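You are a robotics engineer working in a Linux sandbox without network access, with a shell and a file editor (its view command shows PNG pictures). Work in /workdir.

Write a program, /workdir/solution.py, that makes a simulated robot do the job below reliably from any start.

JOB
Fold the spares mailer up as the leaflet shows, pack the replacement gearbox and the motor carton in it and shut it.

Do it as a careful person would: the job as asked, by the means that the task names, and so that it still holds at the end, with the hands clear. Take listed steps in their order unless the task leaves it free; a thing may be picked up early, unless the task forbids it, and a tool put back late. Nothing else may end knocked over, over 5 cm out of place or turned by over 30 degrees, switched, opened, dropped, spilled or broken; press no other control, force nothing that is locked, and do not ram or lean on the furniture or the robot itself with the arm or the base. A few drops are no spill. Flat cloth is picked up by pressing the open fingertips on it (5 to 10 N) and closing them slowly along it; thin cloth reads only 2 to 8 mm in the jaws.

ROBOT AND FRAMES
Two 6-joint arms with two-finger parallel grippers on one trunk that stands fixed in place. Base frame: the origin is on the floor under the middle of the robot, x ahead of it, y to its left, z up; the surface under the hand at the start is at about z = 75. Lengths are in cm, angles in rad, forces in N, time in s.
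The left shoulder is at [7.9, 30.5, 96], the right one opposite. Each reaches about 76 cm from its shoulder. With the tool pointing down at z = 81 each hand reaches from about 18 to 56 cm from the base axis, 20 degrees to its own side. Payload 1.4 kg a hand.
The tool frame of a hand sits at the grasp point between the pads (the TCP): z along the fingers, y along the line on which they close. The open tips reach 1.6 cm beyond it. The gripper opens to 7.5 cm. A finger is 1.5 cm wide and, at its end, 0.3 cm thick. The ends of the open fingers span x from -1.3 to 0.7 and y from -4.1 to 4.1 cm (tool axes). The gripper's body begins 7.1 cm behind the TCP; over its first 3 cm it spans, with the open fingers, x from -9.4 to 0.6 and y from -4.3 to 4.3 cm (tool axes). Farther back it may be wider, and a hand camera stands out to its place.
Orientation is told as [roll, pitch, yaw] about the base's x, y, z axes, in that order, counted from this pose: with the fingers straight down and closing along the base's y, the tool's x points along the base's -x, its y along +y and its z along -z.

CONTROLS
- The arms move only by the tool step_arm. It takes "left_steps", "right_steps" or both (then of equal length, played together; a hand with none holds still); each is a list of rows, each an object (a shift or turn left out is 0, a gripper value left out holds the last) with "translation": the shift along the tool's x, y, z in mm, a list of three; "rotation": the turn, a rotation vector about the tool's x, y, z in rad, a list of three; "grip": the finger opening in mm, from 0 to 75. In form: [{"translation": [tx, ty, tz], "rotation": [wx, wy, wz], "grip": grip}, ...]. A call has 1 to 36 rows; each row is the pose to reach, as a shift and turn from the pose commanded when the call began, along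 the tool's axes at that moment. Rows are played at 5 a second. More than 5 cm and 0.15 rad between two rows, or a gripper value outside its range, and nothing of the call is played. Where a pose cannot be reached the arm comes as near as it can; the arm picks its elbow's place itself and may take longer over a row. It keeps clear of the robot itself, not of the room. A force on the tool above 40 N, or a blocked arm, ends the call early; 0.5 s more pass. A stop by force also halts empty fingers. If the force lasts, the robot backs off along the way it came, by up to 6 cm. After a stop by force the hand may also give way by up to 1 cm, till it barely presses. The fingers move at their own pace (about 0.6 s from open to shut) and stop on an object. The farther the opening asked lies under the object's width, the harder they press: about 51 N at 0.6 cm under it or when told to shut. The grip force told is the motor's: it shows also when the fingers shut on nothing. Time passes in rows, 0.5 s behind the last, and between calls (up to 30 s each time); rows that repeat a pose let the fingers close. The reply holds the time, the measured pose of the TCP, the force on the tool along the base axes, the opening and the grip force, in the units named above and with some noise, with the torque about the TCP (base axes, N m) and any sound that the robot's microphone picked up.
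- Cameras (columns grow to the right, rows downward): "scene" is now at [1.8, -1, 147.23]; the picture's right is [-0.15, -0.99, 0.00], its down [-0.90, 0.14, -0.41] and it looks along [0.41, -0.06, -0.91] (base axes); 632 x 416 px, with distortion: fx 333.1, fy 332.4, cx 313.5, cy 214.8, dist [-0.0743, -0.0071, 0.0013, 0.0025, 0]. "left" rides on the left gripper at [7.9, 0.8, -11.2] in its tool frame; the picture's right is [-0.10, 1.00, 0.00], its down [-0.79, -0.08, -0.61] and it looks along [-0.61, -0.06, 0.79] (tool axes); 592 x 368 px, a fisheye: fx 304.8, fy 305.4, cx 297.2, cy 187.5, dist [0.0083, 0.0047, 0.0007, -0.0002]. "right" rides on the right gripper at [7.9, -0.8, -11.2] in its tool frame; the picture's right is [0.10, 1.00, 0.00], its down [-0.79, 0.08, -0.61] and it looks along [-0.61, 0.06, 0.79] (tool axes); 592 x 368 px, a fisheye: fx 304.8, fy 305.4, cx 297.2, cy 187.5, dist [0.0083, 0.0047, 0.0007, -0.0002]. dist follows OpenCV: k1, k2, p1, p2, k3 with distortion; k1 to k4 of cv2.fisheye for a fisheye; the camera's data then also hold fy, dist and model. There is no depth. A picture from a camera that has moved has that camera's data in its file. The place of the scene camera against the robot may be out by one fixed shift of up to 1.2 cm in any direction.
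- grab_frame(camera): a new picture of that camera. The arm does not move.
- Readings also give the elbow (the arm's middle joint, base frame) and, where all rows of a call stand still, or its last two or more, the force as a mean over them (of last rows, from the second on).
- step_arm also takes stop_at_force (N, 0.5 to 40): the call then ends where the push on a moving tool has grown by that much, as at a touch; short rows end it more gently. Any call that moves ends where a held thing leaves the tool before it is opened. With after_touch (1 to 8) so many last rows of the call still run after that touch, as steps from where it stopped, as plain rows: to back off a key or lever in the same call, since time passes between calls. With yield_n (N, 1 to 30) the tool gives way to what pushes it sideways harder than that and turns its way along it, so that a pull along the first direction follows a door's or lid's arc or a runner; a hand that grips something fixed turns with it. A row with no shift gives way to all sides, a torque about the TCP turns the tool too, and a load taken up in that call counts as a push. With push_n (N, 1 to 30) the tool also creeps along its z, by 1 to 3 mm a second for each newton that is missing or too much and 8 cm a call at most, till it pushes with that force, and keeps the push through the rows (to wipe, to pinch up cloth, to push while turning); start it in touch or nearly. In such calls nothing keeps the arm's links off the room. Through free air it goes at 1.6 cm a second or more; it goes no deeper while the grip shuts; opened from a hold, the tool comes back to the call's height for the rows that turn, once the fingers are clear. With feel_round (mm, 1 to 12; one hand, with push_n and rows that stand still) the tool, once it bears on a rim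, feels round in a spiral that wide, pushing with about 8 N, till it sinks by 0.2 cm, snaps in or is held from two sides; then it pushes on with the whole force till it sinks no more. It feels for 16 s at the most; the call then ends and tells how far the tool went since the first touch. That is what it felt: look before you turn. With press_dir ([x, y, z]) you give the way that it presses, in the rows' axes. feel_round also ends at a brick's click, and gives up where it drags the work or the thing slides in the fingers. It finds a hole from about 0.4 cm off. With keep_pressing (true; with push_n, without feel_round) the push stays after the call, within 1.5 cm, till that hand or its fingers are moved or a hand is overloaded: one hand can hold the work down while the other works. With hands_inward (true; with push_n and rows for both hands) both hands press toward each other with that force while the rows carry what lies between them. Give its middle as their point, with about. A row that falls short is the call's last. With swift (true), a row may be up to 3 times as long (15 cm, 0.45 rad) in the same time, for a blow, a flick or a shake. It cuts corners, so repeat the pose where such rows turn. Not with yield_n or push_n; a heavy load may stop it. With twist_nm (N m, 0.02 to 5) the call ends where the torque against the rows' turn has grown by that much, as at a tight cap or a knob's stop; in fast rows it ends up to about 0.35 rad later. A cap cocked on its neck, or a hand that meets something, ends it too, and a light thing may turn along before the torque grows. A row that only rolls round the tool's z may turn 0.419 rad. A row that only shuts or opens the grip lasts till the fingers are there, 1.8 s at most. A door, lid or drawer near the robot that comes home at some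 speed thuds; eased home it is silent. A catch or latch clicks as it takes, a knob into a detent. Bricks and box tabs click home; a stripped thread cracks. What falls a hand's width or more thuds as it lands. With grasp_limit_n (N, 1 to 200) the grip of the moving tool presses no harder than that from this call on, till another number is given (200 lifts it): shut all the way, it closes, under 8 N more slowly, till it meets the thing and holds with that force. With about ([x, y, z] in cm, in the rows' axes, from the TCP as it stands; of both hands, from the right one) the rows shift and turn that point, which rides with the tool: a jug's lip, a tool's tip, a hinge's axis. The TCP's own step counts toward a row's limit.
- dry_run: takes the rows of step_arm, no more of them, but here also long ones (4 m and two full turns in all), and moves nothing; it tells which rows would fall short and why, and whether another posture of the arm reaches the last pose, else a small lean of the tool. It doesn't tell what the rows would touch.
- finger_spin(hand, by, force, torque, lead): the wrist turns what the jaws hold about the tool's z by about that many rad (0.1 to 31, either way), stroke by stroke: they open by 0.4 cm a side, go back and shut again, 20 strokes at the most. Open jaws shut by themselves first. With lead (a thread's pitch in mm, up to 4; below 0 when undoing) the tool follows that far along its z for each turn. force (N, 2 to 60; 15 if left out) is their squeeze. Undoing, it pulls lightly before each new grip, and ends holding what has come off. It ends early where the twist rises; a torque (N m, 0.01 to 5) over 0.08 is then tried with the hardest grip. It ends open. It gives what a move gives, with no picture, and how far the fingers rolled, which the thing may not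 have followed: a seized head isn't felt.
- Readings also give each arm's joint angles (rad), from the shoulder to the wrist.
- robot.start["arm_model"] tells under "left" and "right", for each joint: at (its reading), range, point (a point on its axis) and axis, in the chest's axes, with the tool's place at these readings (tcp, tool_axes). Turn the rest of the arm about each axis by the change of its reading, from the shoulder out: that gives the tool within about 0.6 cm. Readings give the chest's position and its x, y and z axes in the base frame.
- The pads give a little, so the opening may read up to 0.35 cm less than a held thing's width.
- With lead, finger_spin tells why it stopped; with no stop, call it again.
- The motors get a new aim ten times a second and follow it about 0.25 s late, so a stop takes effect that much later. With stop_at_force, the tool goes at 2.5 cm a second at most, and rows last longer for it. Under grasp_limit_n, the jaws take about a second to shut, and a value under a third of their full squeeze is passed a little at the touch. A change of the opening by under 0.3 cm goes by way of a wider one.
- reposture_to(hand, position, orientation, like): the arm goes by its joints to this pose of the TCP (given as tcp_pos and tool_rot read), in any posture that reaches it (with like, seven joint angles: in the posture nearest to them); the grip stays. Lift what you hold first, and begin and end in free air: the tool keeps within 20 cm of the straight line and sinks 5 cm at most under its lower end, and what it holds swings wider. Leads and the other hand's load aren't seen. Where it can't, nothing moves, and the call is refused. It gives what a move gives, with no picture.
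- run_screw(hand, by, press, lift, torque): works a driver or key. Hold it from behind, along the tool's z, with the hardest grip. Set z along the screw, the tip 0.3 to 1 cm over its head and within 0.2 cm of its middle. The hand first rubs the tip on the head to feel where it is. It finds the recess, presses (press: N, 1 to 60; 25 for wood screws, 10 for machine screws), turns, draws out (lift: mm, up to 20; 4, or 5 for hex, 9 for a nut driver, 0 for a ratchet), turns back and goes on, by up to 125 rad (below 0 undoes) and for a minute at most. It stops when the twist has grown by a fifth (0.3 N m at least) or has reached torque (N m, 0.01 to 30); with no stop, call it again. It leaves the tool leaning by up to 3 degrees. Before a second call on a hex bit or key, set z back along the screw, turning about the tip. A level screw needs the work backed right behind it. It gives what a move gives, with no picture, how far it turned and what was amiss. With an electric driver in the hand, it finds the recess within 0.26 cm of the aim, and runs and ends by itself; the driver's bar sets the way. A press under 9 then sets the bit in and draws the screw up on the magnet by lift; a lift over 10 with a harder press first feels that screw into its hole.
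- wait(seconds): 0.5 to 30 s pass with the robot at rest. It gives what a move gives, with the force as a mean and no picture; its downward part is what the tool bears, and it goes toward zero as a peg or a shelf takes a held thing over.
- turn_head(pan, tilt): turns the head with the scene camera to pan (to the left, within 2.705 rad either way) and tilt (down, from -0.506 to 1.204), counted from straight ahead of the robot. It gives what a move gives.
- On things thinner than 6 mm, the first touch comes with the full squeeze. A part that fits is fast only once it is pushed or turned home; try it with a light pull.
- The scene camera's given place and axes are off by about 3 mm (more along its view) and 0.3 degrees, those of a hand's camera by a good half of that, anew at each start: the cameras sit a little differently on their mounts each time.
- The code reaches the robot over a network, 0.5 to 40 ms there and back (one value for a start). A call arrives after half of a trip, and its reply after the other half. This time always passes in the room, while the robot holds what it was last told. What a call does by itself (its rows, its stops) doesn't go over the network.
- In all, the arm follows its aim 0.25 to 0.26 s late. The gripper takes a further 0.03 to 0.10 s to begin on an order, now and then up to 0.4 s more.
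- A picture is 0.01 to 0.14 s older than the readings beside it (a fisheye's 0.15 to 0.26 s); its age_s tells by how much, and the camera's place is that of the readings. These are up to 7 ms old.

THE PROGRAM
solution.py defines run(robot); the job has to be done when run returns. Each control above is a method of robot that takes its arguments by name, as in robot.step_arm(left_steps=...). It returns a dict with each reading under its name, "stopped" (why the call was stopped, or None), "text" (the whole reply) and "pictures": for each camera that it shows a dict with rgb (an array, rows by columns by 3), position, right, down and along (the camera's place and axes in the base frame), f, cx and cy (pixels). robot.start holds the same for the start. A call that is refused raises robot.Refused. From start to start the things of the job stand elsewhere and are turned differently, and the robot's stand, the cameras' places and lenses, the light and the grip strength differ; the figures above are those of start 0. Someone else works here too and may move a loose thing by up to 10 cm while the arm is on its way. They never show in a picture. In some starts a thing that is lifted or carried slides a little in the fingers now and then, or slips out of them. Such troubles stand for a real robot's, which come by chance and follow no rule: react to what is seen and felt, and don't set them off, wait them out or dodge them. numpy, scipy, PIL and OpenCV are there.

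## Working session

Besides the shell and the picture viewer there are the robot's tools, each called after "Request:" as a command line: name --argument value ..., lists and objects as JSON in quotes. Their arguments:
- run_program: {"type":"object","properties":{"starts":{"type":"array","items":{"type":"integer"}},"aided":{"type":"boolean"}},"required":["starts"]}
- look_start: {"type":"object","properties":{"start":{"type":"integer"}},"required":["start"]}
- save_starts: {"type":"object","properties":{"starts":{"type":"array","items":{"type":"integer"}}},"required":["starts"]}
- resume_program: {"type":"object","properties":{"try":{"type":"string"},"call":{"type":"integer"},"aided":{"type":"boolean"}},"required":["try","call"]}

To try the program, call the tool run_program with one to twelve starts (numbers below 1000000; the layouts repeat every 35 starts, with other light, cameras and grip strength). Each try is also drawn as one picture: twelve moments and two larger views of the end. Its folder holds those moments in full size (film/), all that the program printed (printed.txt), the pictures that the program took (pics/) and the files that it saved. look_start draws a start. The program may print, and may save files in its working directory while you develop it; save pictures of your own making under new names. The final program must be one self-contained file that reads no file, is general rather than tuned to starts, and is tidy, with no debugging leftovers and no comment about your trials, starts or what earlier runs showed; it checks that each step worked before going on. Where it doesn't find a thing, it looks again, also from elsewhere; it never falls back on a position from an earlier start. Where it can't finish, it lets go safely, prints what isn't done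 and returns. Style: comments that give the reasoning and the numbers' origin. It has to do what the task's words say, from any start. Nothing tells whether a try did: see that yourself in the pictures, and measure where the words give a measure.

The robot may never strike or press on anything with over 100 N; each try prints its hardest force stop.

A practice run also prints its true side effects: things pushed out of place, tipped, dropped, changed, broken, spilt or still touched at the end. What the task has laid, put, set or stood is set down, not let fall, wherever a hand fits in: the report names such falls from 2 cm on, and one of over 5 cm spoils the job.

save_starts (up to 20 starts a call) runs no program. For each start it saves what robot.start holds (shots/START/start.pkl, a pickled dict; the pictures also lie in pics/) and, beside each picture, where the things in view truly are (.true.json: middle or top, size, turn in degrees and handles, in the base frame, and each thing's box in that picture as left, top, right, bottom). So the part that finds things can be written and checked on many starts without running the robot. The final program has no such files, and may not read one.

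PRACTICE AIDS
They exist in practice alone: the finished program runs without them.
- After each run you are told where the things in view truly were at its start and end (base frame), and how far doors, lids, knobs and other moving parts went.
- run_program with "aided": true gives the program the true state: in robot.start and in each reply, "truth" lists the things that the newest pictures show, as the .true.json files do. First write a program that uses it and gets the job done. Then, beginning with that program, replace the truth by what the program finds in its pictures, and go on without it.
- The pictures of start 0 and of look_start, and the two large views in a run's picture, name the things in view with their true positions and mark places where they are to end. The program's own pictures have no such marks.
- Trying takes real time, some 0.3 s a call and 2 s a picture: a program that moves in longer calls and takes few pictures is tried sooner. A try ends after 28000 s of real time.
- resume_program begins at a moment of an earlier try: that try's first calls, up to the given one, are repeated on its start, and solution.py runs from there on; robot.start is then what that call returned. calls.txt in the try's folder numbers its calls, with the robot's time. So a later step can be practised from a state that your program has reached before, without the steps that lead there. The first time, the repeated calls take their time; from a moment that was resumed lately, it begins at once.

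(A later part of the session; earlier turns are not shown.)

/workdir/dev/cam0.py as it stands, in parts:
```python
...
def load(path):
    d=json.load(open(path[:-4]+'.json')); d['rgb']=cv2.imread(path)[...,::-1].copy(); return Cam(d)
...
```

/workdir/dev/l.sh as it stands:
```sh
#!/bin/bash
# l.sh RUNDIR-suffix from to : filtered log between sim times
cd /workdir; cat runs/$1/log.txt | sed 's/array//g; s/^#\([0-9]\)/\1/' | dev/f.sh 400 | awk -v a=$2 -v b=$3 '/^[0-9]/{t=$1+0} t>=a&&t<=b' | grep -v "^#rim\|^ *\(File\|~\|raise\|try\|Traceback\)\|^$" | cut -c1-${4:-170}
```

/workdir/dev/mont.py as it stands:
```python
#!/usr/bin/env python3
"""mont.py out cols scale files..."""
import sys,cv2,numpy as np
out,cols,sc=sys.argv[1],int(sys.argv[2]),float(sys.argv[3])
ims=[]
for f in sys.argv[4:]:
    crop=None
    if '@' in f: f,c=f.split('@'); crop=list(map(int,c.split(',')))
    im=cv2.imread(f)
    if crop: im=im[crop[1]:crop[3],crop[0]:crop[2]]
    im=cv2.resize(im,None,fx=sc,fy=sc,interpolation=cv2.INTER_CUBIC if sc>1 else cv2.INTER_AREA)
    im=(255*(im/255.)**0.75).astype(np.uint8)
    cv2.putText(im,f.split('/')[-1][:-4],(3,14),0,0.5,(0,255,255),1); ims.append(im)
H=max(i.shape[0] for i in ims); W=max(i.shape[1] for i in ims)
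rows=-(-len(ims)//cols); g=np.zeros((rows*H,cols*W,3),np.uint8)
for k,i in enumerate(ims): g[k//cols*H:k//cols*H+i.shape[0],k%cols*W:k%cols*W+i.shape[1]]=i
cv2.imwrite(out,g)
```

```bash
cd /workdir && dev/l.sh 053_start7 440 600 260 | grep -v "^   !.*click"; echo; dev/l.sh 053_start10 395 600 260
```

```text
446.6 look 280 cost 1 at [43.6  1.7] -88 err [1.1 0.9] -0.5 B:79(82) LID:2(-2) lfe:85(89) lbe:82(89) lt:80(91) li:100(89) rfe:85(89) rbe:81(89)
#gearbox score 0.85 of 667
#gearbox score 0.89 of 675
448.9 over gearbox [34.2 51.2 3. ] [35.8 50.5 2.9] lean 22: L 50.4 10.9 8.1 F 0 -1 -2 w6.46 R 45.1 17.7 19.9 F 0 0 0 w7.49 | rw=94
453.2 grip: L 49. 6.5 0.6 F 0 0 -1 w2.51 | 
454.4 up: L 49.2 8.6 4.7 F 0 0 3 w2.51 | 
459.5 over: L 0. 2.7 8.5 F 0 0 0 w2.51 | 
461.5 in: L 0. 1.6 1.1 F -1 0 -1 w2.51 | 
462.6 open: L -0. 1.5 1. F 0 0 0 w3.53 | M 42.0 1.0 -86
465.6 out: L 22. 5.8 12. F 0 0 0 | 
   @ replacement gearbox [40.5, 2.3, 76.3] 93.0 0
468.1 look 295 cost 2 at [43.1  1.8] -86 err [1.1 0.8] 0.2 B:79(82) LID:1(-3) lfe:85(89) lbe:83(89) lt:80(91) li:100(89) rfe:85(89) rbe:81(89)
#motor carton score 0.83 of 699
#motor carton score 0.78 of 1014
470.4 over motor carton [ 35. -35.2 6.2] [ 35.2 -34.2 0.1] lean 22: L 43.2 12.8 19.8 F 0 0 2 w7.45 R 36.2 13.8 7.9 F 0 -1 -1 w6.50 | 
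474.7 grip: R 35.5 10.5 0.6 F 0 0 -1 w2.74 | 
475.9 up: R 35.4 12.5 5. F 0 0 2 w2.74 | 
481.2 over: R 0. -0.8 8.7 F 0 0 -1 w2.70 | 
483.2 in: R -0.3 -2.4 1.7 F -1 0 -3 w2.70 | 
484.3 open: R -0.3 -2.3 1.6 F -1 0 -2 w3.50 | 
487.5 out: R 22.1 6. 12.1 F 0 0 -1 | 
   @ replacement gearbox [39.8, 2.4, 76.3] 86.0 0
   @ motor carton [44.0, 1.5, 76.3] 86.0 0
487.5 look 307 cost 2 at [43.1  1.9] -86 err [1.1 0.9] 0.1 B:79(82) LID:1(-3) lfe:85(89) lbe:83(89) lt:80(91) li:100(89) rfe:85(89) rbe:81(89)
493.0 pinch: R 3.6 5.1 3.9 F 0 0 -1 w0.27 | M 42.0 0.7 -89
494.3 look 312 cost 2 at [43.1  1.6] -89 err [1.2 0.9] 0.3 B:79(82) LID:2(-2) lfe:85(89) lbe:83(89) lt:80(91) li:100(89) rfe:85(89) rbe:81(89)
498.7 round: L 3.7 -8.2 17.6 F -1 0 -1 w5.43 R 3.9 4.8 3.7 F -1 0 -13 w0.27 | 
500.1 pinch: L 3.7 -6.7 17.4 F 0 -1 -1 w0.23 | T=11
502.8 bent: L 2.8 -9.2 14.8 F -2 -9 -4 w0.23 R 4.4 3.2 3.7 F -1 5 -11 w0.27 | M 44.5 -0.2 -92 F=83 B=80 LID=-8 T=99 lt=84
515.1 back: L 3.1 -8.1 16.9 F 2 2 1 w0.23 R 4.3 3.1 3.7 F -1 2 -11 w0.27 | LID=5 T=44 lt=81
520.5 off: L 20. -3. 16.1 F 0 0 0 | M 44.3 0.0 -90 T=46 li=98 LID=0
   @ replacement gearbox [42.1, 1.7, 76.3] 82.0 0
   @ motor carton [46.2, 0.5, 76.3] 81.0 0
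520.5 look 320 cost 2 at [45.5  0.9] -90 err [1.2 0.9] -0.2 F:87(83) LID:-2 T:50(46) lfe:85(89) lbe:83(89) rfe:85(89) rbe:81(89)
526.5 turned: L 26. 3.9 13.9 F 0 0 0 R -6.9 6.6 4.3 F -1 0 -2 w0.27 | M 42.0 1.8 -177 tilt2
   @ replacement gearbox [43.5, 4.1, 76.7] -4.0 2
   @ motor carton [42.5, -0.1, 76.6] -5.0 2
526.5 look 323 cost 1 at [43.2  2.8] 184 err [1.2 1. ] 1.1 lfe:85(89) lbe:83(89) rfe:85(89) rbe:81(89)
532.1 look 328 cost 2 at [43.1  2.7] 183 err [1.2 1. ] -0.1 lfe:85(89) lbe:83(89) rfe:85(89) rbe:81(89)
536.4 astride: L 5. 0.1 3.2 F -2 -1 -1 R 6.7 -0. 15.4 F -1 0 -1 w4.98 | 
540.4 down: L 11.9 0.3 2.6 F 1 0 1 R -3.5 0. 9.9 F -1 0 -4 w4.98 | B=91 LID=57 T=58
543.5 off: L 14.1 0. 13.7 F 0 0 1 R 12. -0.1 12.2 F -1 0 0 w6.95 | LID=29
543.5 look 333 cost 5 at [43.2  3.7] 184 err [1.2 1.6] 2.4 B:84(91) LID:35(29) T:54(58) lfe:85(89) lbe:83(89) rfe:85(89) rbe:81(89)
547.2 touch: L 4.8 0. 12.4 F -1 0 -2 R 3.6 -0.1 7.2 F -3 -1 -1 w6.95 | M 42.0 2.2 -178 LID=37 T=65
548.6 bend: L 4.6 0.1 9.9 F -3 0 -2 | LID=43 T=86
549.5 bend: L 3.7 0.2 9.3 F -4 0 -2 R 3.5 -0. 7.2 F -5 0 -1 w6.95 | LID=41 T=101
550.5 bend: L 2.5 0.2 9.4 F -5 -1 -3 | LID=37 T=116
551.4 bend: L 2.4 0.1 8.4 F -4 0 -2 R 2.9 -0.1 7.1 F -4 0 -2 w6.95 | LID=43 T=124
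552.5 bend: L 3.4 0.2 6.4 F -3 0 -1 R 1.9 -0.1 6.4 F -2 0 -3 w6.95 | M 41.9 3.0 -179 LID=60
555.1 free: L 11. 0.1 8.6 F 1 0 1 R 1.9 -0.1 5.9 F 0 0 -4 w6.95 | LID=68 T=101
558.1 shut: L 7.6 -0.3 3.9 F -2 0 -1 R 2.3 0.1 6.2 F -2 -1 -16 w6.95 | LID=73 T=99
560.9 squeeze: L 4.9 0. 4.1 F -8 0 -1 R 1.9 0.1 6.4 F -9 -2 -16 w6.92 | F=91 T=104
584.4 off: L 10. 0.2 5.7 F 1 0 1 R 2.4 0.3 10.5 F 1 0 1 w6.95 | M 41.9 3.6 -179 lw=97
   ! 587.5 ['the right forearm leant on something, up to 22 N', 'stopped in row 14 (right hand): the arm was blocked; the commanded pose is now the measured one']
   @ replacement gearbox [43.3, 5.8, 76.3] -6.0 0
   @ motor carton [42.4, 1.5, 76.3] -7.0 0
592.0 look 350 cost 3 at [43.   4.6] 181 err [1.1 1. ] 0.5 F:90 B:89 LID:92(73) T:88(104) lfe:85(89) lbe:83(89) lw:93(97) lo:86(90) rfe:85(89) rbe:81(89)

400.0 look 232 cost 1 at [44.4  0.5] -91 err [1.9 0. ] 0.2 lfe:85(89) lbe:83(90) rfe:85(89) rbe:85(90)
#gearbox score 0.89 of 547
#gearbox score 0.89 of 723
403.2 over gearbox [60.8 42.5 0.4] [60.5 42. 0.4] lean 22: L 41. -12.9 8.2 F 0 0 -1 w6.51 R 44.6 16.7 19.7 F 0 0 3 w7.45 | lw=99
407.4 grip: L 41.7 -15.4 0.9 F 0 -1 -2 w2.53 | 
408.5 up: L 41.1 -13.7 4.7 F 0 0 1 w2.53 | 
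414.6 over: L -0. 2.6 8.5 F 0 0 0 w2.53 | 
416.6 in: L 0. 1.6 1.2 F 0 0 -1 w2.53 | 
417.7 open: L 0. 1.6 1.2 F 0 0 -1 w3.52 | M 41.9 0.6 -89
420.6 out: L 22. 5.8 12. F 0 0 1 | 
   @ replacement gearbox [40.8, 1.6, 76.3] 91.0 0
423.2 look 244 cost 1 at [43.8  0.7] -90 err [1.9 0.1] -0.6 lfe:85(89) lbe:83(90) rfe:85(89) rbe:85(90)
#motor carton score 0.74 of 1110
#motor carton score 0.79 of 662
427.5 over motor carton [ 64.5 -23. 1.8] [ 64.5 -22.8 1.9] lean 22: L 43.3 16.4 19.8 F 0 0 1 w7.50 R 21.1 -18.7 8.3 F 0 0 0 w6.55 | 
430.8 grip: R 23.5 -20.6 1.2 F 0 -1 -2 w2.83 | 
431.9 up: R 22.1 -19.3 4.9 F 0 0 1 w2.83 | 
439.3 over: R 0. -0.9 8.6 F 0 0 0 w2.81 | 
441.2 in: R -0.6 -2.6 1.9 F -1 0 -3 w2.81 | 
442.3 open: R -0.5 -2.6 1.9 F -1 0 -3 w3.50 | 
445.6 out: R 22. 5.9 11.9 F 0 0 0 | 
   @ replacement gearbox [39.6, 2.4, 76.6] 80.0 90
   @ motor carton [43.8, 1.0, 76.3] -104.0 0
445.6 look 255 cost 1 at [43.8  0.7] -90 err [1.9 0.1] -0.6 lfe:85(89) lbe:83(90) rfe:85(89) rbe:85(90)
450.8 pinch: R 3.6 5. 3.9 F 0 0 -1 w0.25 | M 41.8 0.4 -91 tilt1
452.3 look 260 cost 1 at [43.8  0.4] -92 err [2. 0.] -0.1 lfe:85(89) lbe:83(90) rfe:85(89) rbe:85(90)
456.9 round: L 3.7 -8.1 17.6 F 0 0 -1 w5.50 R 3.8 4.9 3.6 F -1 0 -12 w0.25 | 
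458.0 pinch: L 3.7 -6.8 17.4 F 0 -1 -1 w0.21 | LID=3 T=11
460.8 bent: L 2.4 -9.1 14.7 F -2 -9 -4 w0.21 R 4.4 3.4 3.7 F -1 5 -12 w0.25 | M 44.1 -1.0 -96 F=84 LID=-6 T=98
473.0 back: L 3. -8. 16.8 F 2 2 1 w0.21 R 4.2 3.5 3.6 F -1 2 -11 w0.25 | M 43.8 -0.5 -94 B=77 LID=6 T=44 lt=77 li=102
478.5 off: L 20. -3. 16.1 F 0 0 0 | LID=2 T=46
   @ replacement gearbox [41.7, 1.6, 76.6] 77.0 90
   @ motor carton [45.8, -0.1, 76.3] -108.0 0
478.5 look 268 cost 1 at [45.8 -0.4] -94 err [2.  0.1] -0.2 F:87(83) T:50(46) lfe:85(89) lbe:83(90) rfe:85(89) rbe:85(90)
484.5 turned: L 26. 3.9 13.9 F 0 0 1 R -5.8 6.6 4.2 F -1 0 -2 w0.25 | M 42.0 0.8 -176 tilt2
   @ replacement gearbox [43.6, 3.2, 77.0] -6.0 91
   @ motor carton [42.5, -1.1, 76.6] 169.0 2
484.5 look 271 cost 1 at [43.8  0.9] 183 err [1.8 0.1] -1.0 F:87(84) T:49(46) lfe:85(89) lbe:83(90) rfe:85(89) rbe:85(90)
490.0 look 276 cost 1 at [43.8  1. ] 183 err [1.9 0.2] -0.9 lfe:85(89) lbe:83(90) rfe:85(89) rbe:85(90)
494.4 astride: L 5.1 0.1 3.3 F -3 -1 -2 R 6.7 -0. 15.5 F -2 -1 0 w4.97 | LID=4 rt=78
498.4 down: L 11.9 0.1 2.9 F 1 0 0 R -2.8 0.1 9.4 F -1 0 -3 w4.97 | B=79 LID=78 T=58
501.8 off: L 14.1 -0. 13.8 F 0 0 0 R 12. -0.1 12.1 F 0 0 0 w6.97 | M 41.5 2.0 180 LID=40
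   @ replacement gearbox [43.5, 4.1, 76.6] -10.0 90
   @ motor carton [42.1, -0.2, 76.3] 165.0 0
501.8 look 281 cost 0 at [43.5  2.2] 180 err [2.  0.2] -0.5 LID:39 T:55 lfe:85(89) lbe:83(90) rfe:85(89) rbe:85(90)
505.5 touch: L 4.8 0.2 12.3 F -1 0 -2 R 3.6 0. 7. F -2 0 -1 w6.97 | M 41.6 2.8 180 LID=52 T=64
506.9 bend: L 4.6 0.3 9.8 F -3 -1 -2 | LID=58 T=86
507.8 bend: L 3.7 0.3 9.3 F -4 0 -3 R 3.5 -0. 7. F -4 0 0 w6.97 | LID=56 T=102
508.7 bend: L 2.5 0.3 9.4 F -5 -1 -3 R 3.4 -0. 7. F -5 0 0 w6.97 | LID=52 T=116
509.7 bend: L 3. 0.3 8.1 F -6 -1 -3 R 3. -0.1 6.9 F -5 0 -2 w6.97 | LID=61
510.8 bend: L 3.6 0.3 6.3 F -4 -1 -1 R 2.2 0. 6.1 F -3 0 -2 w6.97 | M 41.5 3.2 180 LID=78
513.4 free: L 11. 0.2 8.7 F 1 0 1 R 2.1 0. 5.7 F 0 0 -3 w6.97 | LID=85 T=85
516.3 shut: L 7.6 -0.1 4. F -2 0 -1 R 2.3 0.1 6.1 F -4 -2 -17 w6.97 | LID=87
519.2 squeeze: L 5.9 -0.1 4.2 F -14 -2 -4 R 1.1 0.1 6.2 F -8 -1 -14 w6.95 | F=91 LID=78 T=100
542.9 off: L 10. 0.2 5.6 F 2 1 1 R 2.3 0.5 10.5 F 2 -1 1 w6.97 | M 41.6 3.1 -180
   @ replacement gearbox [43.4, 5.9, 76.8] -1.0 90
   @ motor carton [42.2, 1.0, 76.3] 166.0 0
546.3 look 295 cost 5 at [43.6  3.5] 180 err [2.  0.4] 0.3 F:92 B:86(79) LID:92(77) T:88(101) lfe:85(89) lbe:83(90) rfe:85(89) rbe:85(90)
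```

View /workdir/runs/053_start7/film.png

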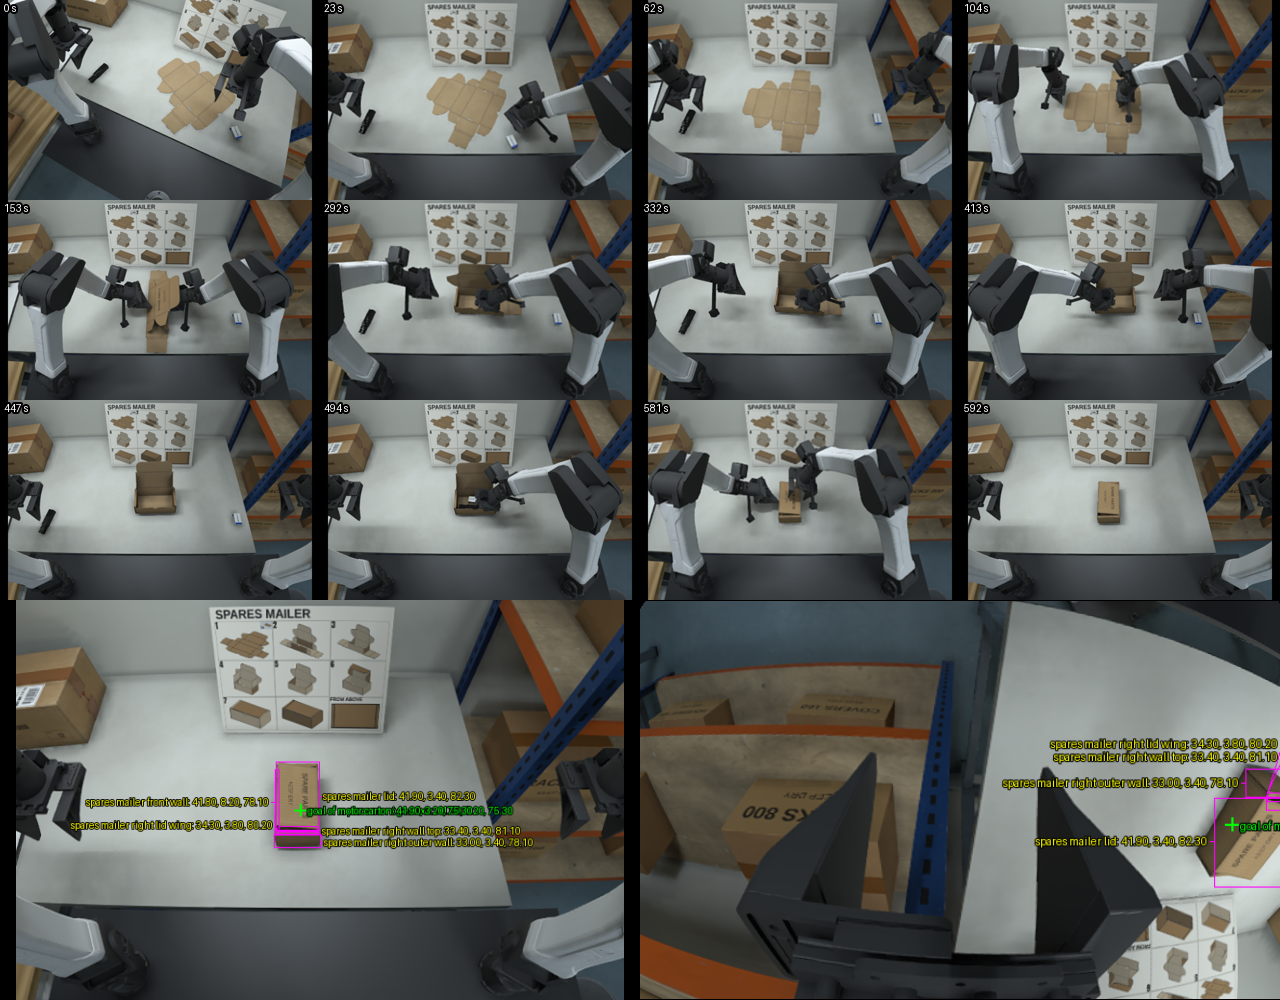

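```bash
cd /workdir && cat dev/off.py; ls runs/053_start7/pics | grep left | tail -6; ls runs/053_start10/pics | grep left | tail -4; grep -h "over gearbox" runs/053_start*/log.txt | cut -c1-70
```

```text
"""offline: eyes on saved pictures"""
import sys,time,pickle
_g={}; exec(open('/workdir/dev/cam0.py').read(),_g); shot,flat_pose=_g['shot'],_g['flat_pose']
for f in ('p1','p2','p3'): exec(open(f'/workdir/src/{f}.py').read())
np.set_printoptions(precision=2,suppress=True,linewidth=200)
def note(*a): pass
class Fake:
    def __init__(s,d): s.start=d
    def grab_frame(s,camera): return s.start
def eyes_of(d): return Eyes(Arms(Fake(d),Calibration()))
def show(E,crop=None):
    im=np.uint8(E.rgb[...,::-1].clip(0,255)).copy(); im[~E.telling]=im[~E.telling]*.6+[60,0,60]; im=cv2.resize(im,None,fx=2,fy=2)
    for p in E.outline(E.place,E.angle)[1::2]: cv2.polylines(im,[np.int32((p*2+.5)*16)],True,(0,255,0),1,cv2.LINE_AA,4)
    if crop: c=np.int32(on_map(E.place)*2); im=np.pad(im,((300,300),(300,300),(0,0)))[c[1]+300-crop+60:c[1]+300+crop+60,c[0]+300-crop:c[0]+300+crop]
    return im[::-1,::-1].copy()
def sheet(O,n,sc=1):
    O=O+[0*O[0]]*(-len(O)%n); cv2.imwrite('/workdir/tmp/m.png',cv2.resize(np.vstack([np.hstack(O[i:i+n]) for i in range(0,len(O),n)]),None,fx=sc,fy=sc,interpolation=cv2.INTER_AREA))
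import glob,json
def pic(path):
    d=json.load(open(path[:-4]+'.json')); d['rgb']=cv2.imread(path)[...,::-1].copy(); return d
def recs(run):
    """yield (record, Eyes as before the look)"""
    con=None
    for e in pickle.load(open(run+'/rec.pkl','rb')):
        d=dict(e['reply'],pictures={'scene':pic(sorted(f for f in glob.glob(run+'/pics/*_scene.png') if '/000_' not in f)[e.get('scenes',2)-1])}); E=eyes_of(d); E.arms.error.mean=e['mean']; E.pan=0; E.rise=e['rise']
        E.backdrop=np.unpackbits(e['backdrop'])[:MAP_X.size].reshape(MAP_X.shape)>0; E.place,E.angle=e['before']
        if con is None: E.snap(); con=E.contrast
        E.contrast=con; yield e,E
097_left.json
097_left.png
100_left.json
100_left.png
318_left.json
318_left.png
054_left.json
054_left.png
262_left.json
262_left.png
19.7 over gearbox [44.2 22.2  1.8] [43.8 22.8  1.8] lean 22: L[42.   8
415.1 over gearbox [45.  37.2  0. ] [45.  37.2  0. ] lean 22: L[37.4  
403.2 over gearbox [60.8 42.5  0.4] [60.5 42.   0.4] lean 22: L[ 41.  
19.8 over gearbox [33.  20.2  0.4] [32.  19.2  0.4] lean 22: L[24.  12
409.2 over gearbox [36.2 37.8  0. ] [36.2 37.2  0. ] lean 22: L[34.7 1
18.9 over gearbox [54.5 32.8  0.5] [54.  32.8  0.5] lean 22: L[18.9  8
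437.3 over gearbox [54.  43.2  0. ] [54.  43.2  0. ] lean 22: L[43.  -
20.9 over gearbox [47.8 40.   1.8] [47.8 39.2  1.8] lean 22: L[43.6 -2
448.5 over gearbox [39.2 43.2  0. ] [40.8 43.2  3.1] lean 22: L[42.5  
434.0 over gearbox [42.5 47.   1.7] [42.2 47.8  1.7] lean 22: L[43.6  
20.0 over gearbox [22.8 17.2  1.1] None lean -12: L[29.7 15.2  8.2]F[ 
25.8 over gearbox [22.8 17.2  1.1] None lean -12: L[29.6 15.4  8.1]F[ 
31.7 over gearbox [22.8 17.2  1.1] None lean -12: L[29.6 15.4  8.2]F[ 
37.6 over gearbox [22.8 17.2  1.1] None lean -12: L[29.8 15.3  8.5]F[-
43.5 over gearbox [22.8 17.2  1.1] None lean -12: L[29.9 15.2  8.3]F[-
49.4 over gearbox [22.8 17.2  1.1] None lean -12: L[29.7 15.2  8.3]F[-
57.3 over gearbox [23.  17.8  1.2] [21.8 14.8  1.2] lean 33: L[32.9 14
59.6 over gearbox [21.8 14.8  1.2] [21.5 14.2  1.1] lean 33: L[29.6 13
20.4 over gearbox [33.2 22.5  2.4] [33.5 22.2  2.4] lean 22: L[24.2 28
21.5 over gearbox [33.   8.2  1.8] [33.2  6.5  1.8] lean 22: L[31.8 -5
418.9 over gearbox [33.8 37.5  0. ] [34.  37.2  3. ] lean 22: L[38.8 1
20.6 over gearbox [46.8 30.8  1.9] [46.8 30.5  1.9] lean 22: L[27.4 -7
467.2 over gearbox [47.2 45.   0. ] [47.2 44.2  0. ] lean 22: L[45.8 -
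438.3 over gearbox [51.5 46.8  2.4] [51.5 47.   2.3] lean 22: L[47.1 -
448.9 over gearbox [34.2 51.2  3. ] [35.8 50.5  2.9] lean 22: L[50.4 1
```

```bash
cd /workdir && F=""; for s in 7 10 0 13 18 27; do F="$F $(ls runs/053_start$s/pics/*_left.png | tail -1)"; done; F="$F $(ls runs/053_start23/pics/*_left.png | sed -n '5p;11p')"; python3 dev/mont.py tmp/m.png 2 1.2 $F; dev/l.sh 053_start23 0 100 200 | head -40; python3 - <<'E'
import json,glob
f=sorted(glob.glob('/workdir/shots/7/pics/*scene*.true.json'))[0]
d=json.load(open(f)); d=d['things'] if isinstance(d,dict) else d
for x in d:
    if 'gearbox' in x['name'] or 'motor' in x['name']: print(x)
E
```

```text
   @ replacement gearbox [22.0, 15.8, 76.0] 65.0 0
   @ motor carton [30.3, -37.8, 76.0] -33.0 0
16.3 look 14 cost 1 at [ 25.9 -14.5] 247 err [0.5 0.3] -0.1
16.3 look 15 cost 1 at [ 25.9 -14.5] 247 err [0.5 0.3] -0.0
#gearbox score 0.74 of 204
#motor carton score 0.86 of 713
16.3 station [37.5 0. 3.1] depth [20.5 62. ] {'gearbox': ([22.8, 17.2, 1.1]), 'motor carton': ([ 30.8, -37.5, 5.7])} ['gearbox', 'motor carton']: L 54.8 21.6 19.7 F 0 0 2 w7.49 R 26.3 -12.2 20.1 F 0 0
16.3 aside [35. 37.2 75.5]: | 
#gearbox score 0.58 of 309
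20.0 over gearbox [22.8 17.2 1.1] None lean -12: L 29.7 15.2 8.2 F 0 0 1 w6.50 | 
22.6 look 29 cost 1 at [ 25.9 -14.5] 247 err [0.5 0.3] -0.0
#gearbox score 0.73 of 185
#motor carton score 0.86 of 719
22.6 station [37.5 0. 3.1] depth [20.5 62. ] {'gearbox': ([22.8, 17.2, 1.1]), 'motor carton': ([ 30.8, -37.5, 5.7])} ['gearbox', 'motor carton']: L 54.1 21.8 20.1 F 0 0 -1 w7.49 | 
22.6 aside [35. 37.2 75.5]: | 
#gearbox score 0.55 of 293
25.8 over gearbox [22.8 17.2 1.1] None lean -12: L 29.6 15.4 8.1 F 0 0 2 w6.50 | 
28.4 look 43 cost 1 at [ 26.  -14.5] 247 err [0.6 0.3] -0.0
#gearbox score 0.74 of 192
#motor carton score 0.86 of 716
28.4 station [37.5 0. 3.1] depth [20.5 62. ] {'gearbox': ([22.8, 17.2, 1.1]), 'motor carton': ([ 30.8, -37.5, 5.7])} ['gearbox', 'motor carton']: L 54.3 21.8 20. F 0 0 0 w7.49 | 
28.4 aside [35. 37.2 75.5]: | 
#gearbox score 0.56 of 294
31.7 over gearbox [22.8 17.2 1.1] None lean -12: L 29.6 15.4 8.2 F 0 0 1 w6.50 | 
34.3 look 57 cost 1 at [ 25.9 -14.5] 247 err [0.5 0.3] -0.1
#gearbox score 0.74 of 185
#motor carton score 0.86 of 722
34.3 station [37.5 0. 3.1] depth [20.5 62. ] {'gearbox': ([22.8, 17.2, 1.1]), 'motor carton': ([ 30.8, -37.5, 5.7])} ['gearbox', 'motor carton']: L 53.8 21.8 20. F 0 0 0 w7.49 | 
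34.3 aside [35. 37.2 75.5]: | 
#gearbox score 0.55 of 295
37.6 over gearbox [22.8 17.2 1.1] None lean -12: L 29.8 15.3 8.5 F -2 0 -4 w6.50 | 
40.1 look 71 cost 1 at [ 26.  -14.5] 247 err [0.6 0.3] -0.0
#gearbox score 0.74 of 185
#motor carton score 0.85 of 717
40.1 station [37.5 0. 3.1] depth [20.5 62. ] {'gearbox': ([22.8, 17.2, 1.1]), 'motor carton': ([ 30.8, -37.5, 5.7])} ['gearbox', 'motor carton']: L 54.1 21.8 20.1 F 0 0 -1 w7.49 | 
40.1 aside [35. 37.2 75.5]: | 
#gearbox score 0.59 of 309
43.5 over gearbox [22.8 17.2 1.1] None lean -12: L 29.9 15.2 8.3 F 0 0 -1 w6.50 | 
46.0 look 85 cost 1 at [ 26.  -14.5] 247 err [0.6 0.3] -0.1
#gearbox score 0.74 of 187
{'name': 'replacement gearbox', 'centre': [33.1, 49.5, 76.0], 'size': [11.4, 2.6, 2.1], 'yaw': 170.0, 'tilt': 0, 'foot_top_z': [75.0, 77.1], 'box': [166, 131, 210, 174]}
{'name': 'motor carton', 'centre': [32.4, -18.2, 76.0], 'size': [5.2, 2.8, 2.0], 'yaw': 41.0, 'tilt': 0, 'foot_top_z': [75.0, 77.0], 'box': [460, 261, 488, 292]}
```

View /workdir/tmp/m.png

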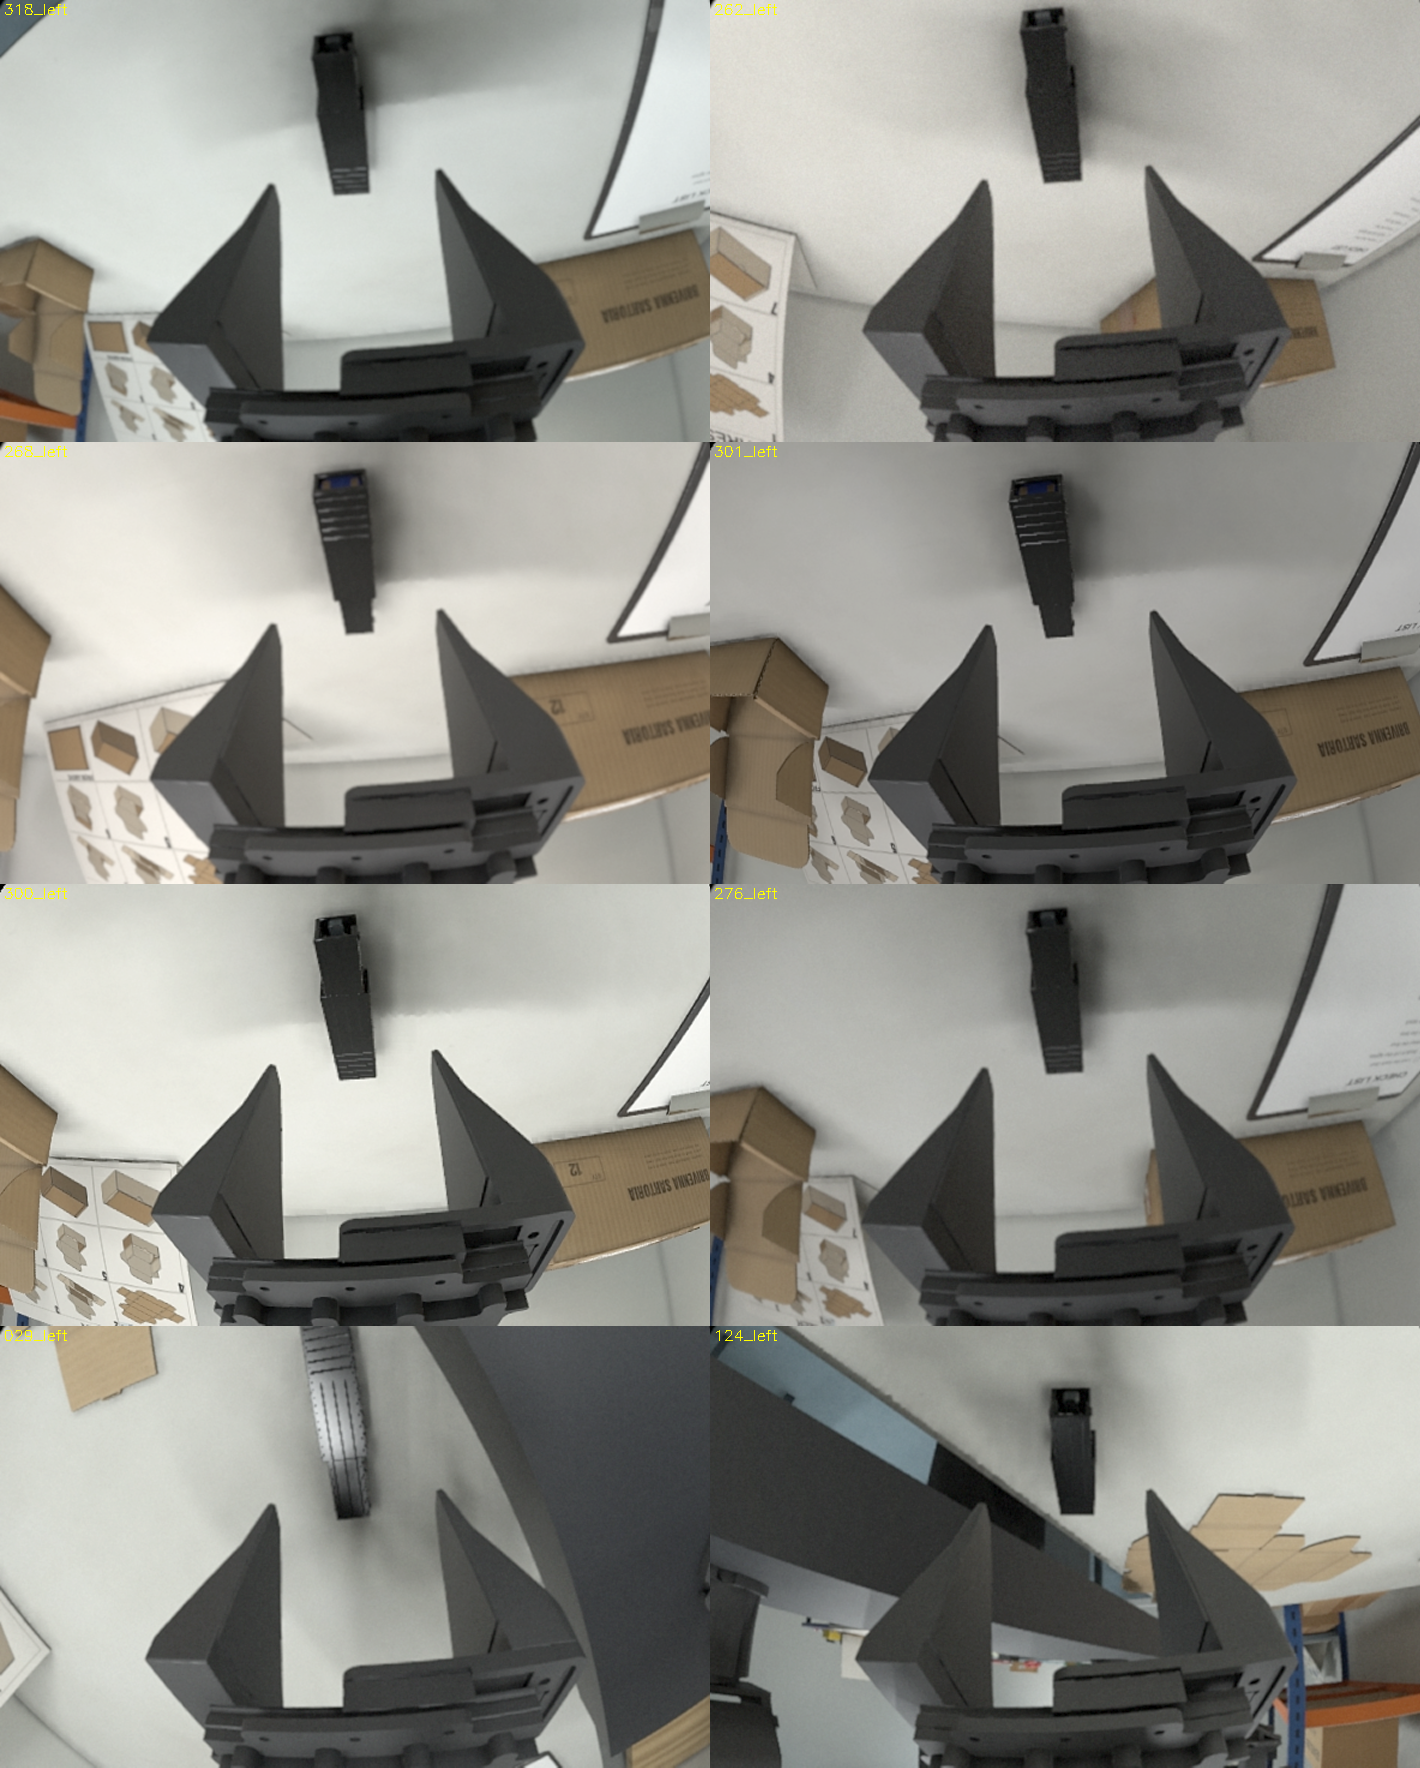

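```bash
cd /workdir && dev/l.sh 053_start18 446 600 330 | tail -22; echo; dev/l.sh 053_start33 465 600 230 | tail -16; echo; dev/l.sh 053_start26 128 600 200 | grep -v crank
```

```text
#gearbox score 0.86 of 738
448.5 over gearbox [39.2 43.2 0. ] [40.8 43.2 3.1] lean 22: L 42.5 8.4 8. F 0 0 -1 w6.51 R 45. 15.4 19.9 F 0 0 1 w7.49 | rw=98
452.8 grip: L 42.6 3.9 1.1 F 0 -2 -5 w2.52 | 
453.9 up: L 42.5 5.7 5. F 0 1 1 w2.52 | 
459.1 over: L 0.1 2.6 8.3 F 0 0 1 w2.52 | 
461.0 in: L -0.1 1.6 1.3 F 0 0 -1 w2.52 | 
461.9 open: L -0.1 1.5 1.3 F 0 0 -1 w3.50 | M 41.8 -0.2 -88
464.8 out: L 22.2 5.8 11.9 F 0 0 1 | 
   @ replacement gearbox [40.6, 1.5, 76.3] 89.0 0
467.3 look 280 cost 3 at [42.9  0.9] -89 err [1.1 1.1] -1.2 lfe:85(89) lbe:86(90) rfe:85(89) rbe:83(89) rw:95(98)
#motor carton score 0.88 of 787
   ! 469.0 ['the right forearm leant on something, up to 12 N', 'stopped in row 5 (right hand): the arm was blocked; the commanded pose is now the measured one']
   ! 472.4 ['the right forearm leant on something, up to 42 N', 'hardest press of base, trunk or arm so far: 42 N', 'stopped in row 8 (right hand): the arm was blocked (forearm on something outside); the commanded pose is now the measured one']
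   ! 473.1 ['the right forearm leant on something, up to 5 N', 'hardest press of base, trunk or arm so far: 42 N']
   ! 473.8 ['the right forearm leant on something, up to 5 N', 'hardest press of base, trunk or arm so far: 42 N']
   ! 476.1 ['the right forearm leant on something, up to 47 N', 'hardest press of base, trunk or arm so far: 47 N', 'stopped in row 9 (right hand): the arm was blocked (forearm on something outside); the commanded pose is now the measured one']
   ! 476.9 ['the right forearm leant on something, up to 15 N', 'hardest press of base, trunk or arm so far: 47 N']
   ! 477.6 ['the right forearm leant on something, up to 5 N', 'hardest press of base, trunk or arm so far: 47 N']
es[first:first + 36] for hand, poses in rows.items()}, tries)
    self.move(rest, 6, 1, tries - 1)
    self._play({hand: poses[first:first + 36] for hand, poses in rows.items()}, tries)
<run_path>.Failed: a move was cut short

471.5 grip: L 45.1 -3.6 0.8 F 0 -1 -2 w2.52 | 
472.6 up: L 44.7 -1.9 5. F 0 0 1 w2.52 | 
477.9 over: L 0.1 2.8 8.5 F 0 0 0 w2.52 | 
479.8 in: L -0. 1.6 1.2 F 0 0 -1 w2.52 | 
481.3 open: L -0. 1.5 1.2 F 0 0 -1 w3.51 | M 41.8 -1.2 -89
484.3 out: L 22.2 5.7 11.8 F 0 0 1 | 
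   @ replacement gearbox [40.2, -1.5, 76.3] -90.0 0
486.8 look 304 cost 1 at [42.7 -0.5] -89 err [0.9 0.7] -0.5 B:77(81) LID:1(-2) lfe:85(89) lbe:82(89) rfe:85(89) rbe:82(89) rt:80(87) ri:100(93)
#motor carton score 0.84 of 1015
#motor carton score 0.75 of 730
490.1 over motor carton [ 55.5 -26. 6.2] [ 55.5 -25. 0.1] lean 22: L 44.5 15.2 19.8 F 0 0 2 w7.48 R 25.4 -9.5 8.1 F 0 0 -1 w6.51 | 
494.4 grip: R 24.7 -12.7 0.6 F 0 0 0 | 
    self.pack("motor carton", -1.9, 12); look()
    hand, out = self.pick(name, self.locate(name), self.eyes.place)
    ^^^^^^^^^
TypeError: cannot unpack non-iterable NoneType object

144.7 hold: | 
148.8 off: L 24. 4.2 8. F 0 0 0 R 17.9 4.1 8.8 F 1 0 1 | F=87 B=83 LID=2 lbe=0
148.8 look 108 cost 4 at [39.7 -3.5] 5 err [0.6 0.4] -0.1 F:87 B:82 T:2(-1) lfe:0(-9) rfe:0(-9) rbe:0(-11)
   ! 152.4 ['left hand out of reach, approached as far as the arm can: row 14 (row 14: joint 4 at its end (1 is at the shoulder); short by 2.0 cm and 0.017 rad)']
   ! 155.2 ['left hand out of reach, approached as far as the arm can: row 3 (row 3: joint 4 at its end (1 is at the shoulder); short by 1.1 cm and 0.017 rad)']
   ! 157.7 ['left hand out of reach, approached as far as the arm can: row 2 (row 2: joint 4 at its end (1 is at the shoulder); short by 1.2 cm and 0.017 rad)']
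160.9 pinch: L -6. 2.9 6.4 F 1 -1 -7 R 16.8 4.6 8.8 F 0 0 0 | F=75
165.1 turned: L 6. 2.2 3.5 F 0 0 1 | M 40.9 -1.5 -15 F=81 B=76 rbe=0
165.1 look 120 cost 4 at [41.6 -1.3] -16 err [0.7 0.2] -0.7 F:83 B:77 lfe:0(-9) rfe:0(-9)
173.9 pinch: L 18. 4. 11. F 0 0 0 R 3.7 5.1 3.8 F 0 0 -1 | M 42.1 2.7 -15 tilt76
173.9 look 127 cost 201 at [43.9  8.1] -15 err [1.8 5.4] 0.0 B:66(76) lfe:0(-9) rfe:0(-9)
177.6 pin: L 17. -7.4 2. F 0 0 0 R 8.7 6.6 0.5 F -3 0 -8 | M 42.5 4.2 -19 tilt85 B=84
193.5 ear: | tilt85
195.8 out: L 14.9 -1. 1.7 F 1 0 1 | tilt85
212.2 ear: | tilt85
215.0 out: L 14.9 1.2 1.6 F 0 1 2 | tilt85
215.0 look 144 cost 152 at [48.4 11.8] 142 err [5.9 7.6] 160.6 F:84(81) B:53(85) LID:-9(0) lfe:88(-9) lbe:85(0) rfe:0(-9)
    self.ears(hand); look({f"{hand} front ear": 85, f"{hand} back ear": 85}); need(**{k + 'fe': 50, k + 'be': 50})
    if an and an[inv[n]]<v: raise Failed('need '+n)
                            ^^^^^^^^^^^^^^^^^^^^^^^
<run_path>.Failed: need lfe
```

View /workdir/runs/053_start26/film.png

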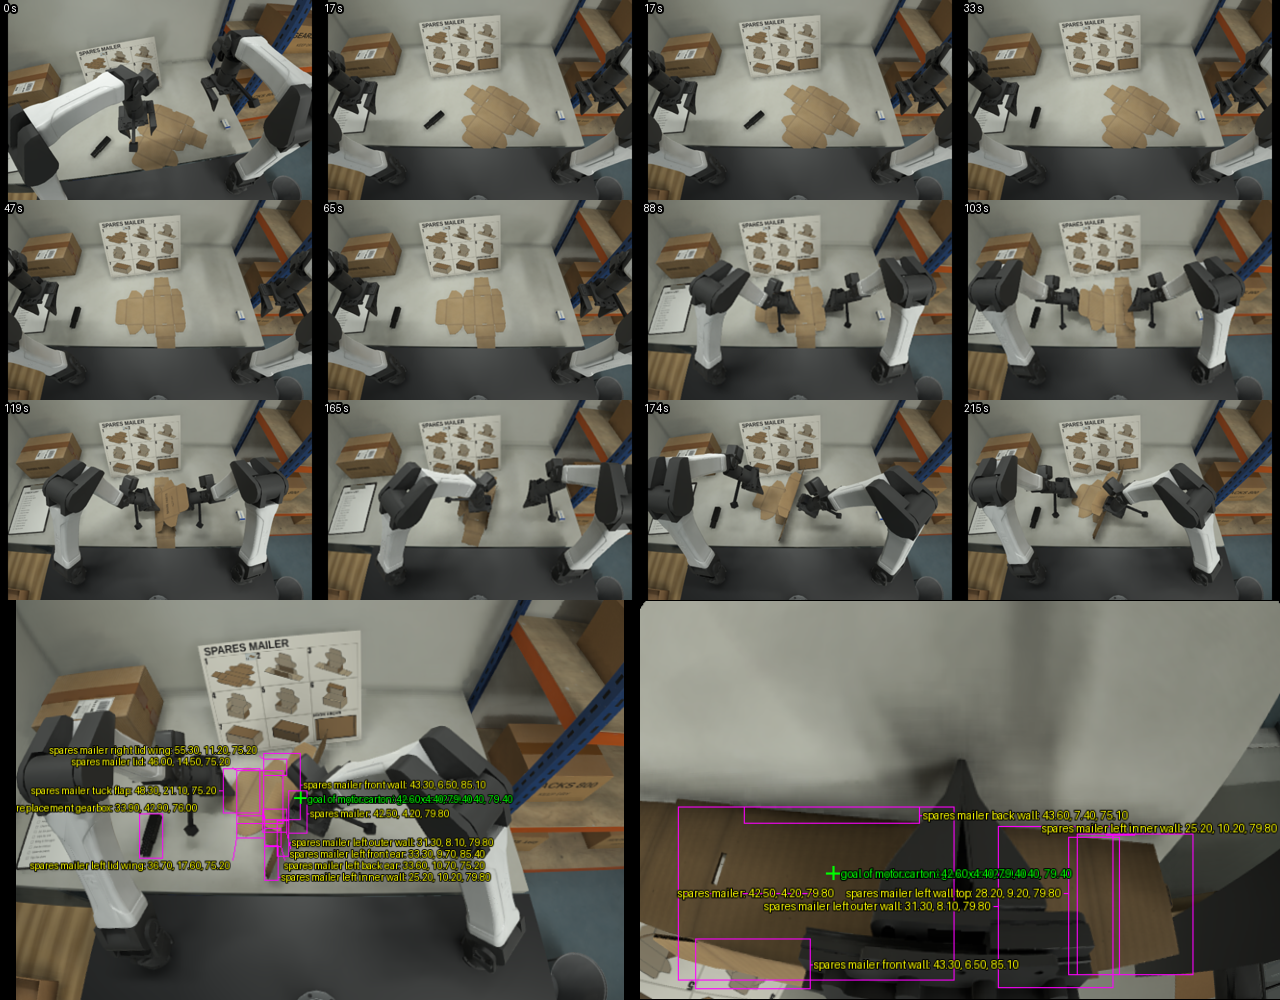

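```bash
cd /workdir && F=""; for s in 18 7 33; do F="$F $(ls runs/053_start$s/pics/*_scene.png | tail -1)"; done; F="$F $(ls runs/053_start33/pics/*_right.png | tail -1) $(ls runs/053_start18/film/* | tail -3|head -2)"; echo $F; python3 dev/mont.py tmp/m.png 2 1.2 $F; grep -h "@ motor" runs/053_start33/log.txt; grep -l "leant" runs/*/log.txt; python3 - <<'E'
import pickle,glob,numpy as np
P=np.array([[*d['left_tcp_pos'],*d['right_tcp_pos']] for d in (pickle.load(open(f'/workdir/shots/{k}/start.pkl','rb')) for k in range(35))]); print(P.min(0),P.max(0))
E
```

```text
runs/053_start18/pics/310_scene.png runs/053_start7/pics/384_scene.png runs/053_start33/pics/337_scene.png runs/053_start33/pics/339_right.png runs/053_start18/film/09_413s.png runs/053_start18/film/10_446s.png
   @ motor carton [29.8, -10.0, 76.0] -40.0 0
   @ motor carton [54.4, -26.1, 76.0] 0.0 0
runs/035_start24/log.txt
runs/051_start18/log.txt
runs/053_start18/log.txt
runs/053_start7/log.txt
[ 23.08  -0.82  96.    15.77 -54.71  95.89] [ 37.    54.78 102.6   33.28  -8.25 102.91]
```

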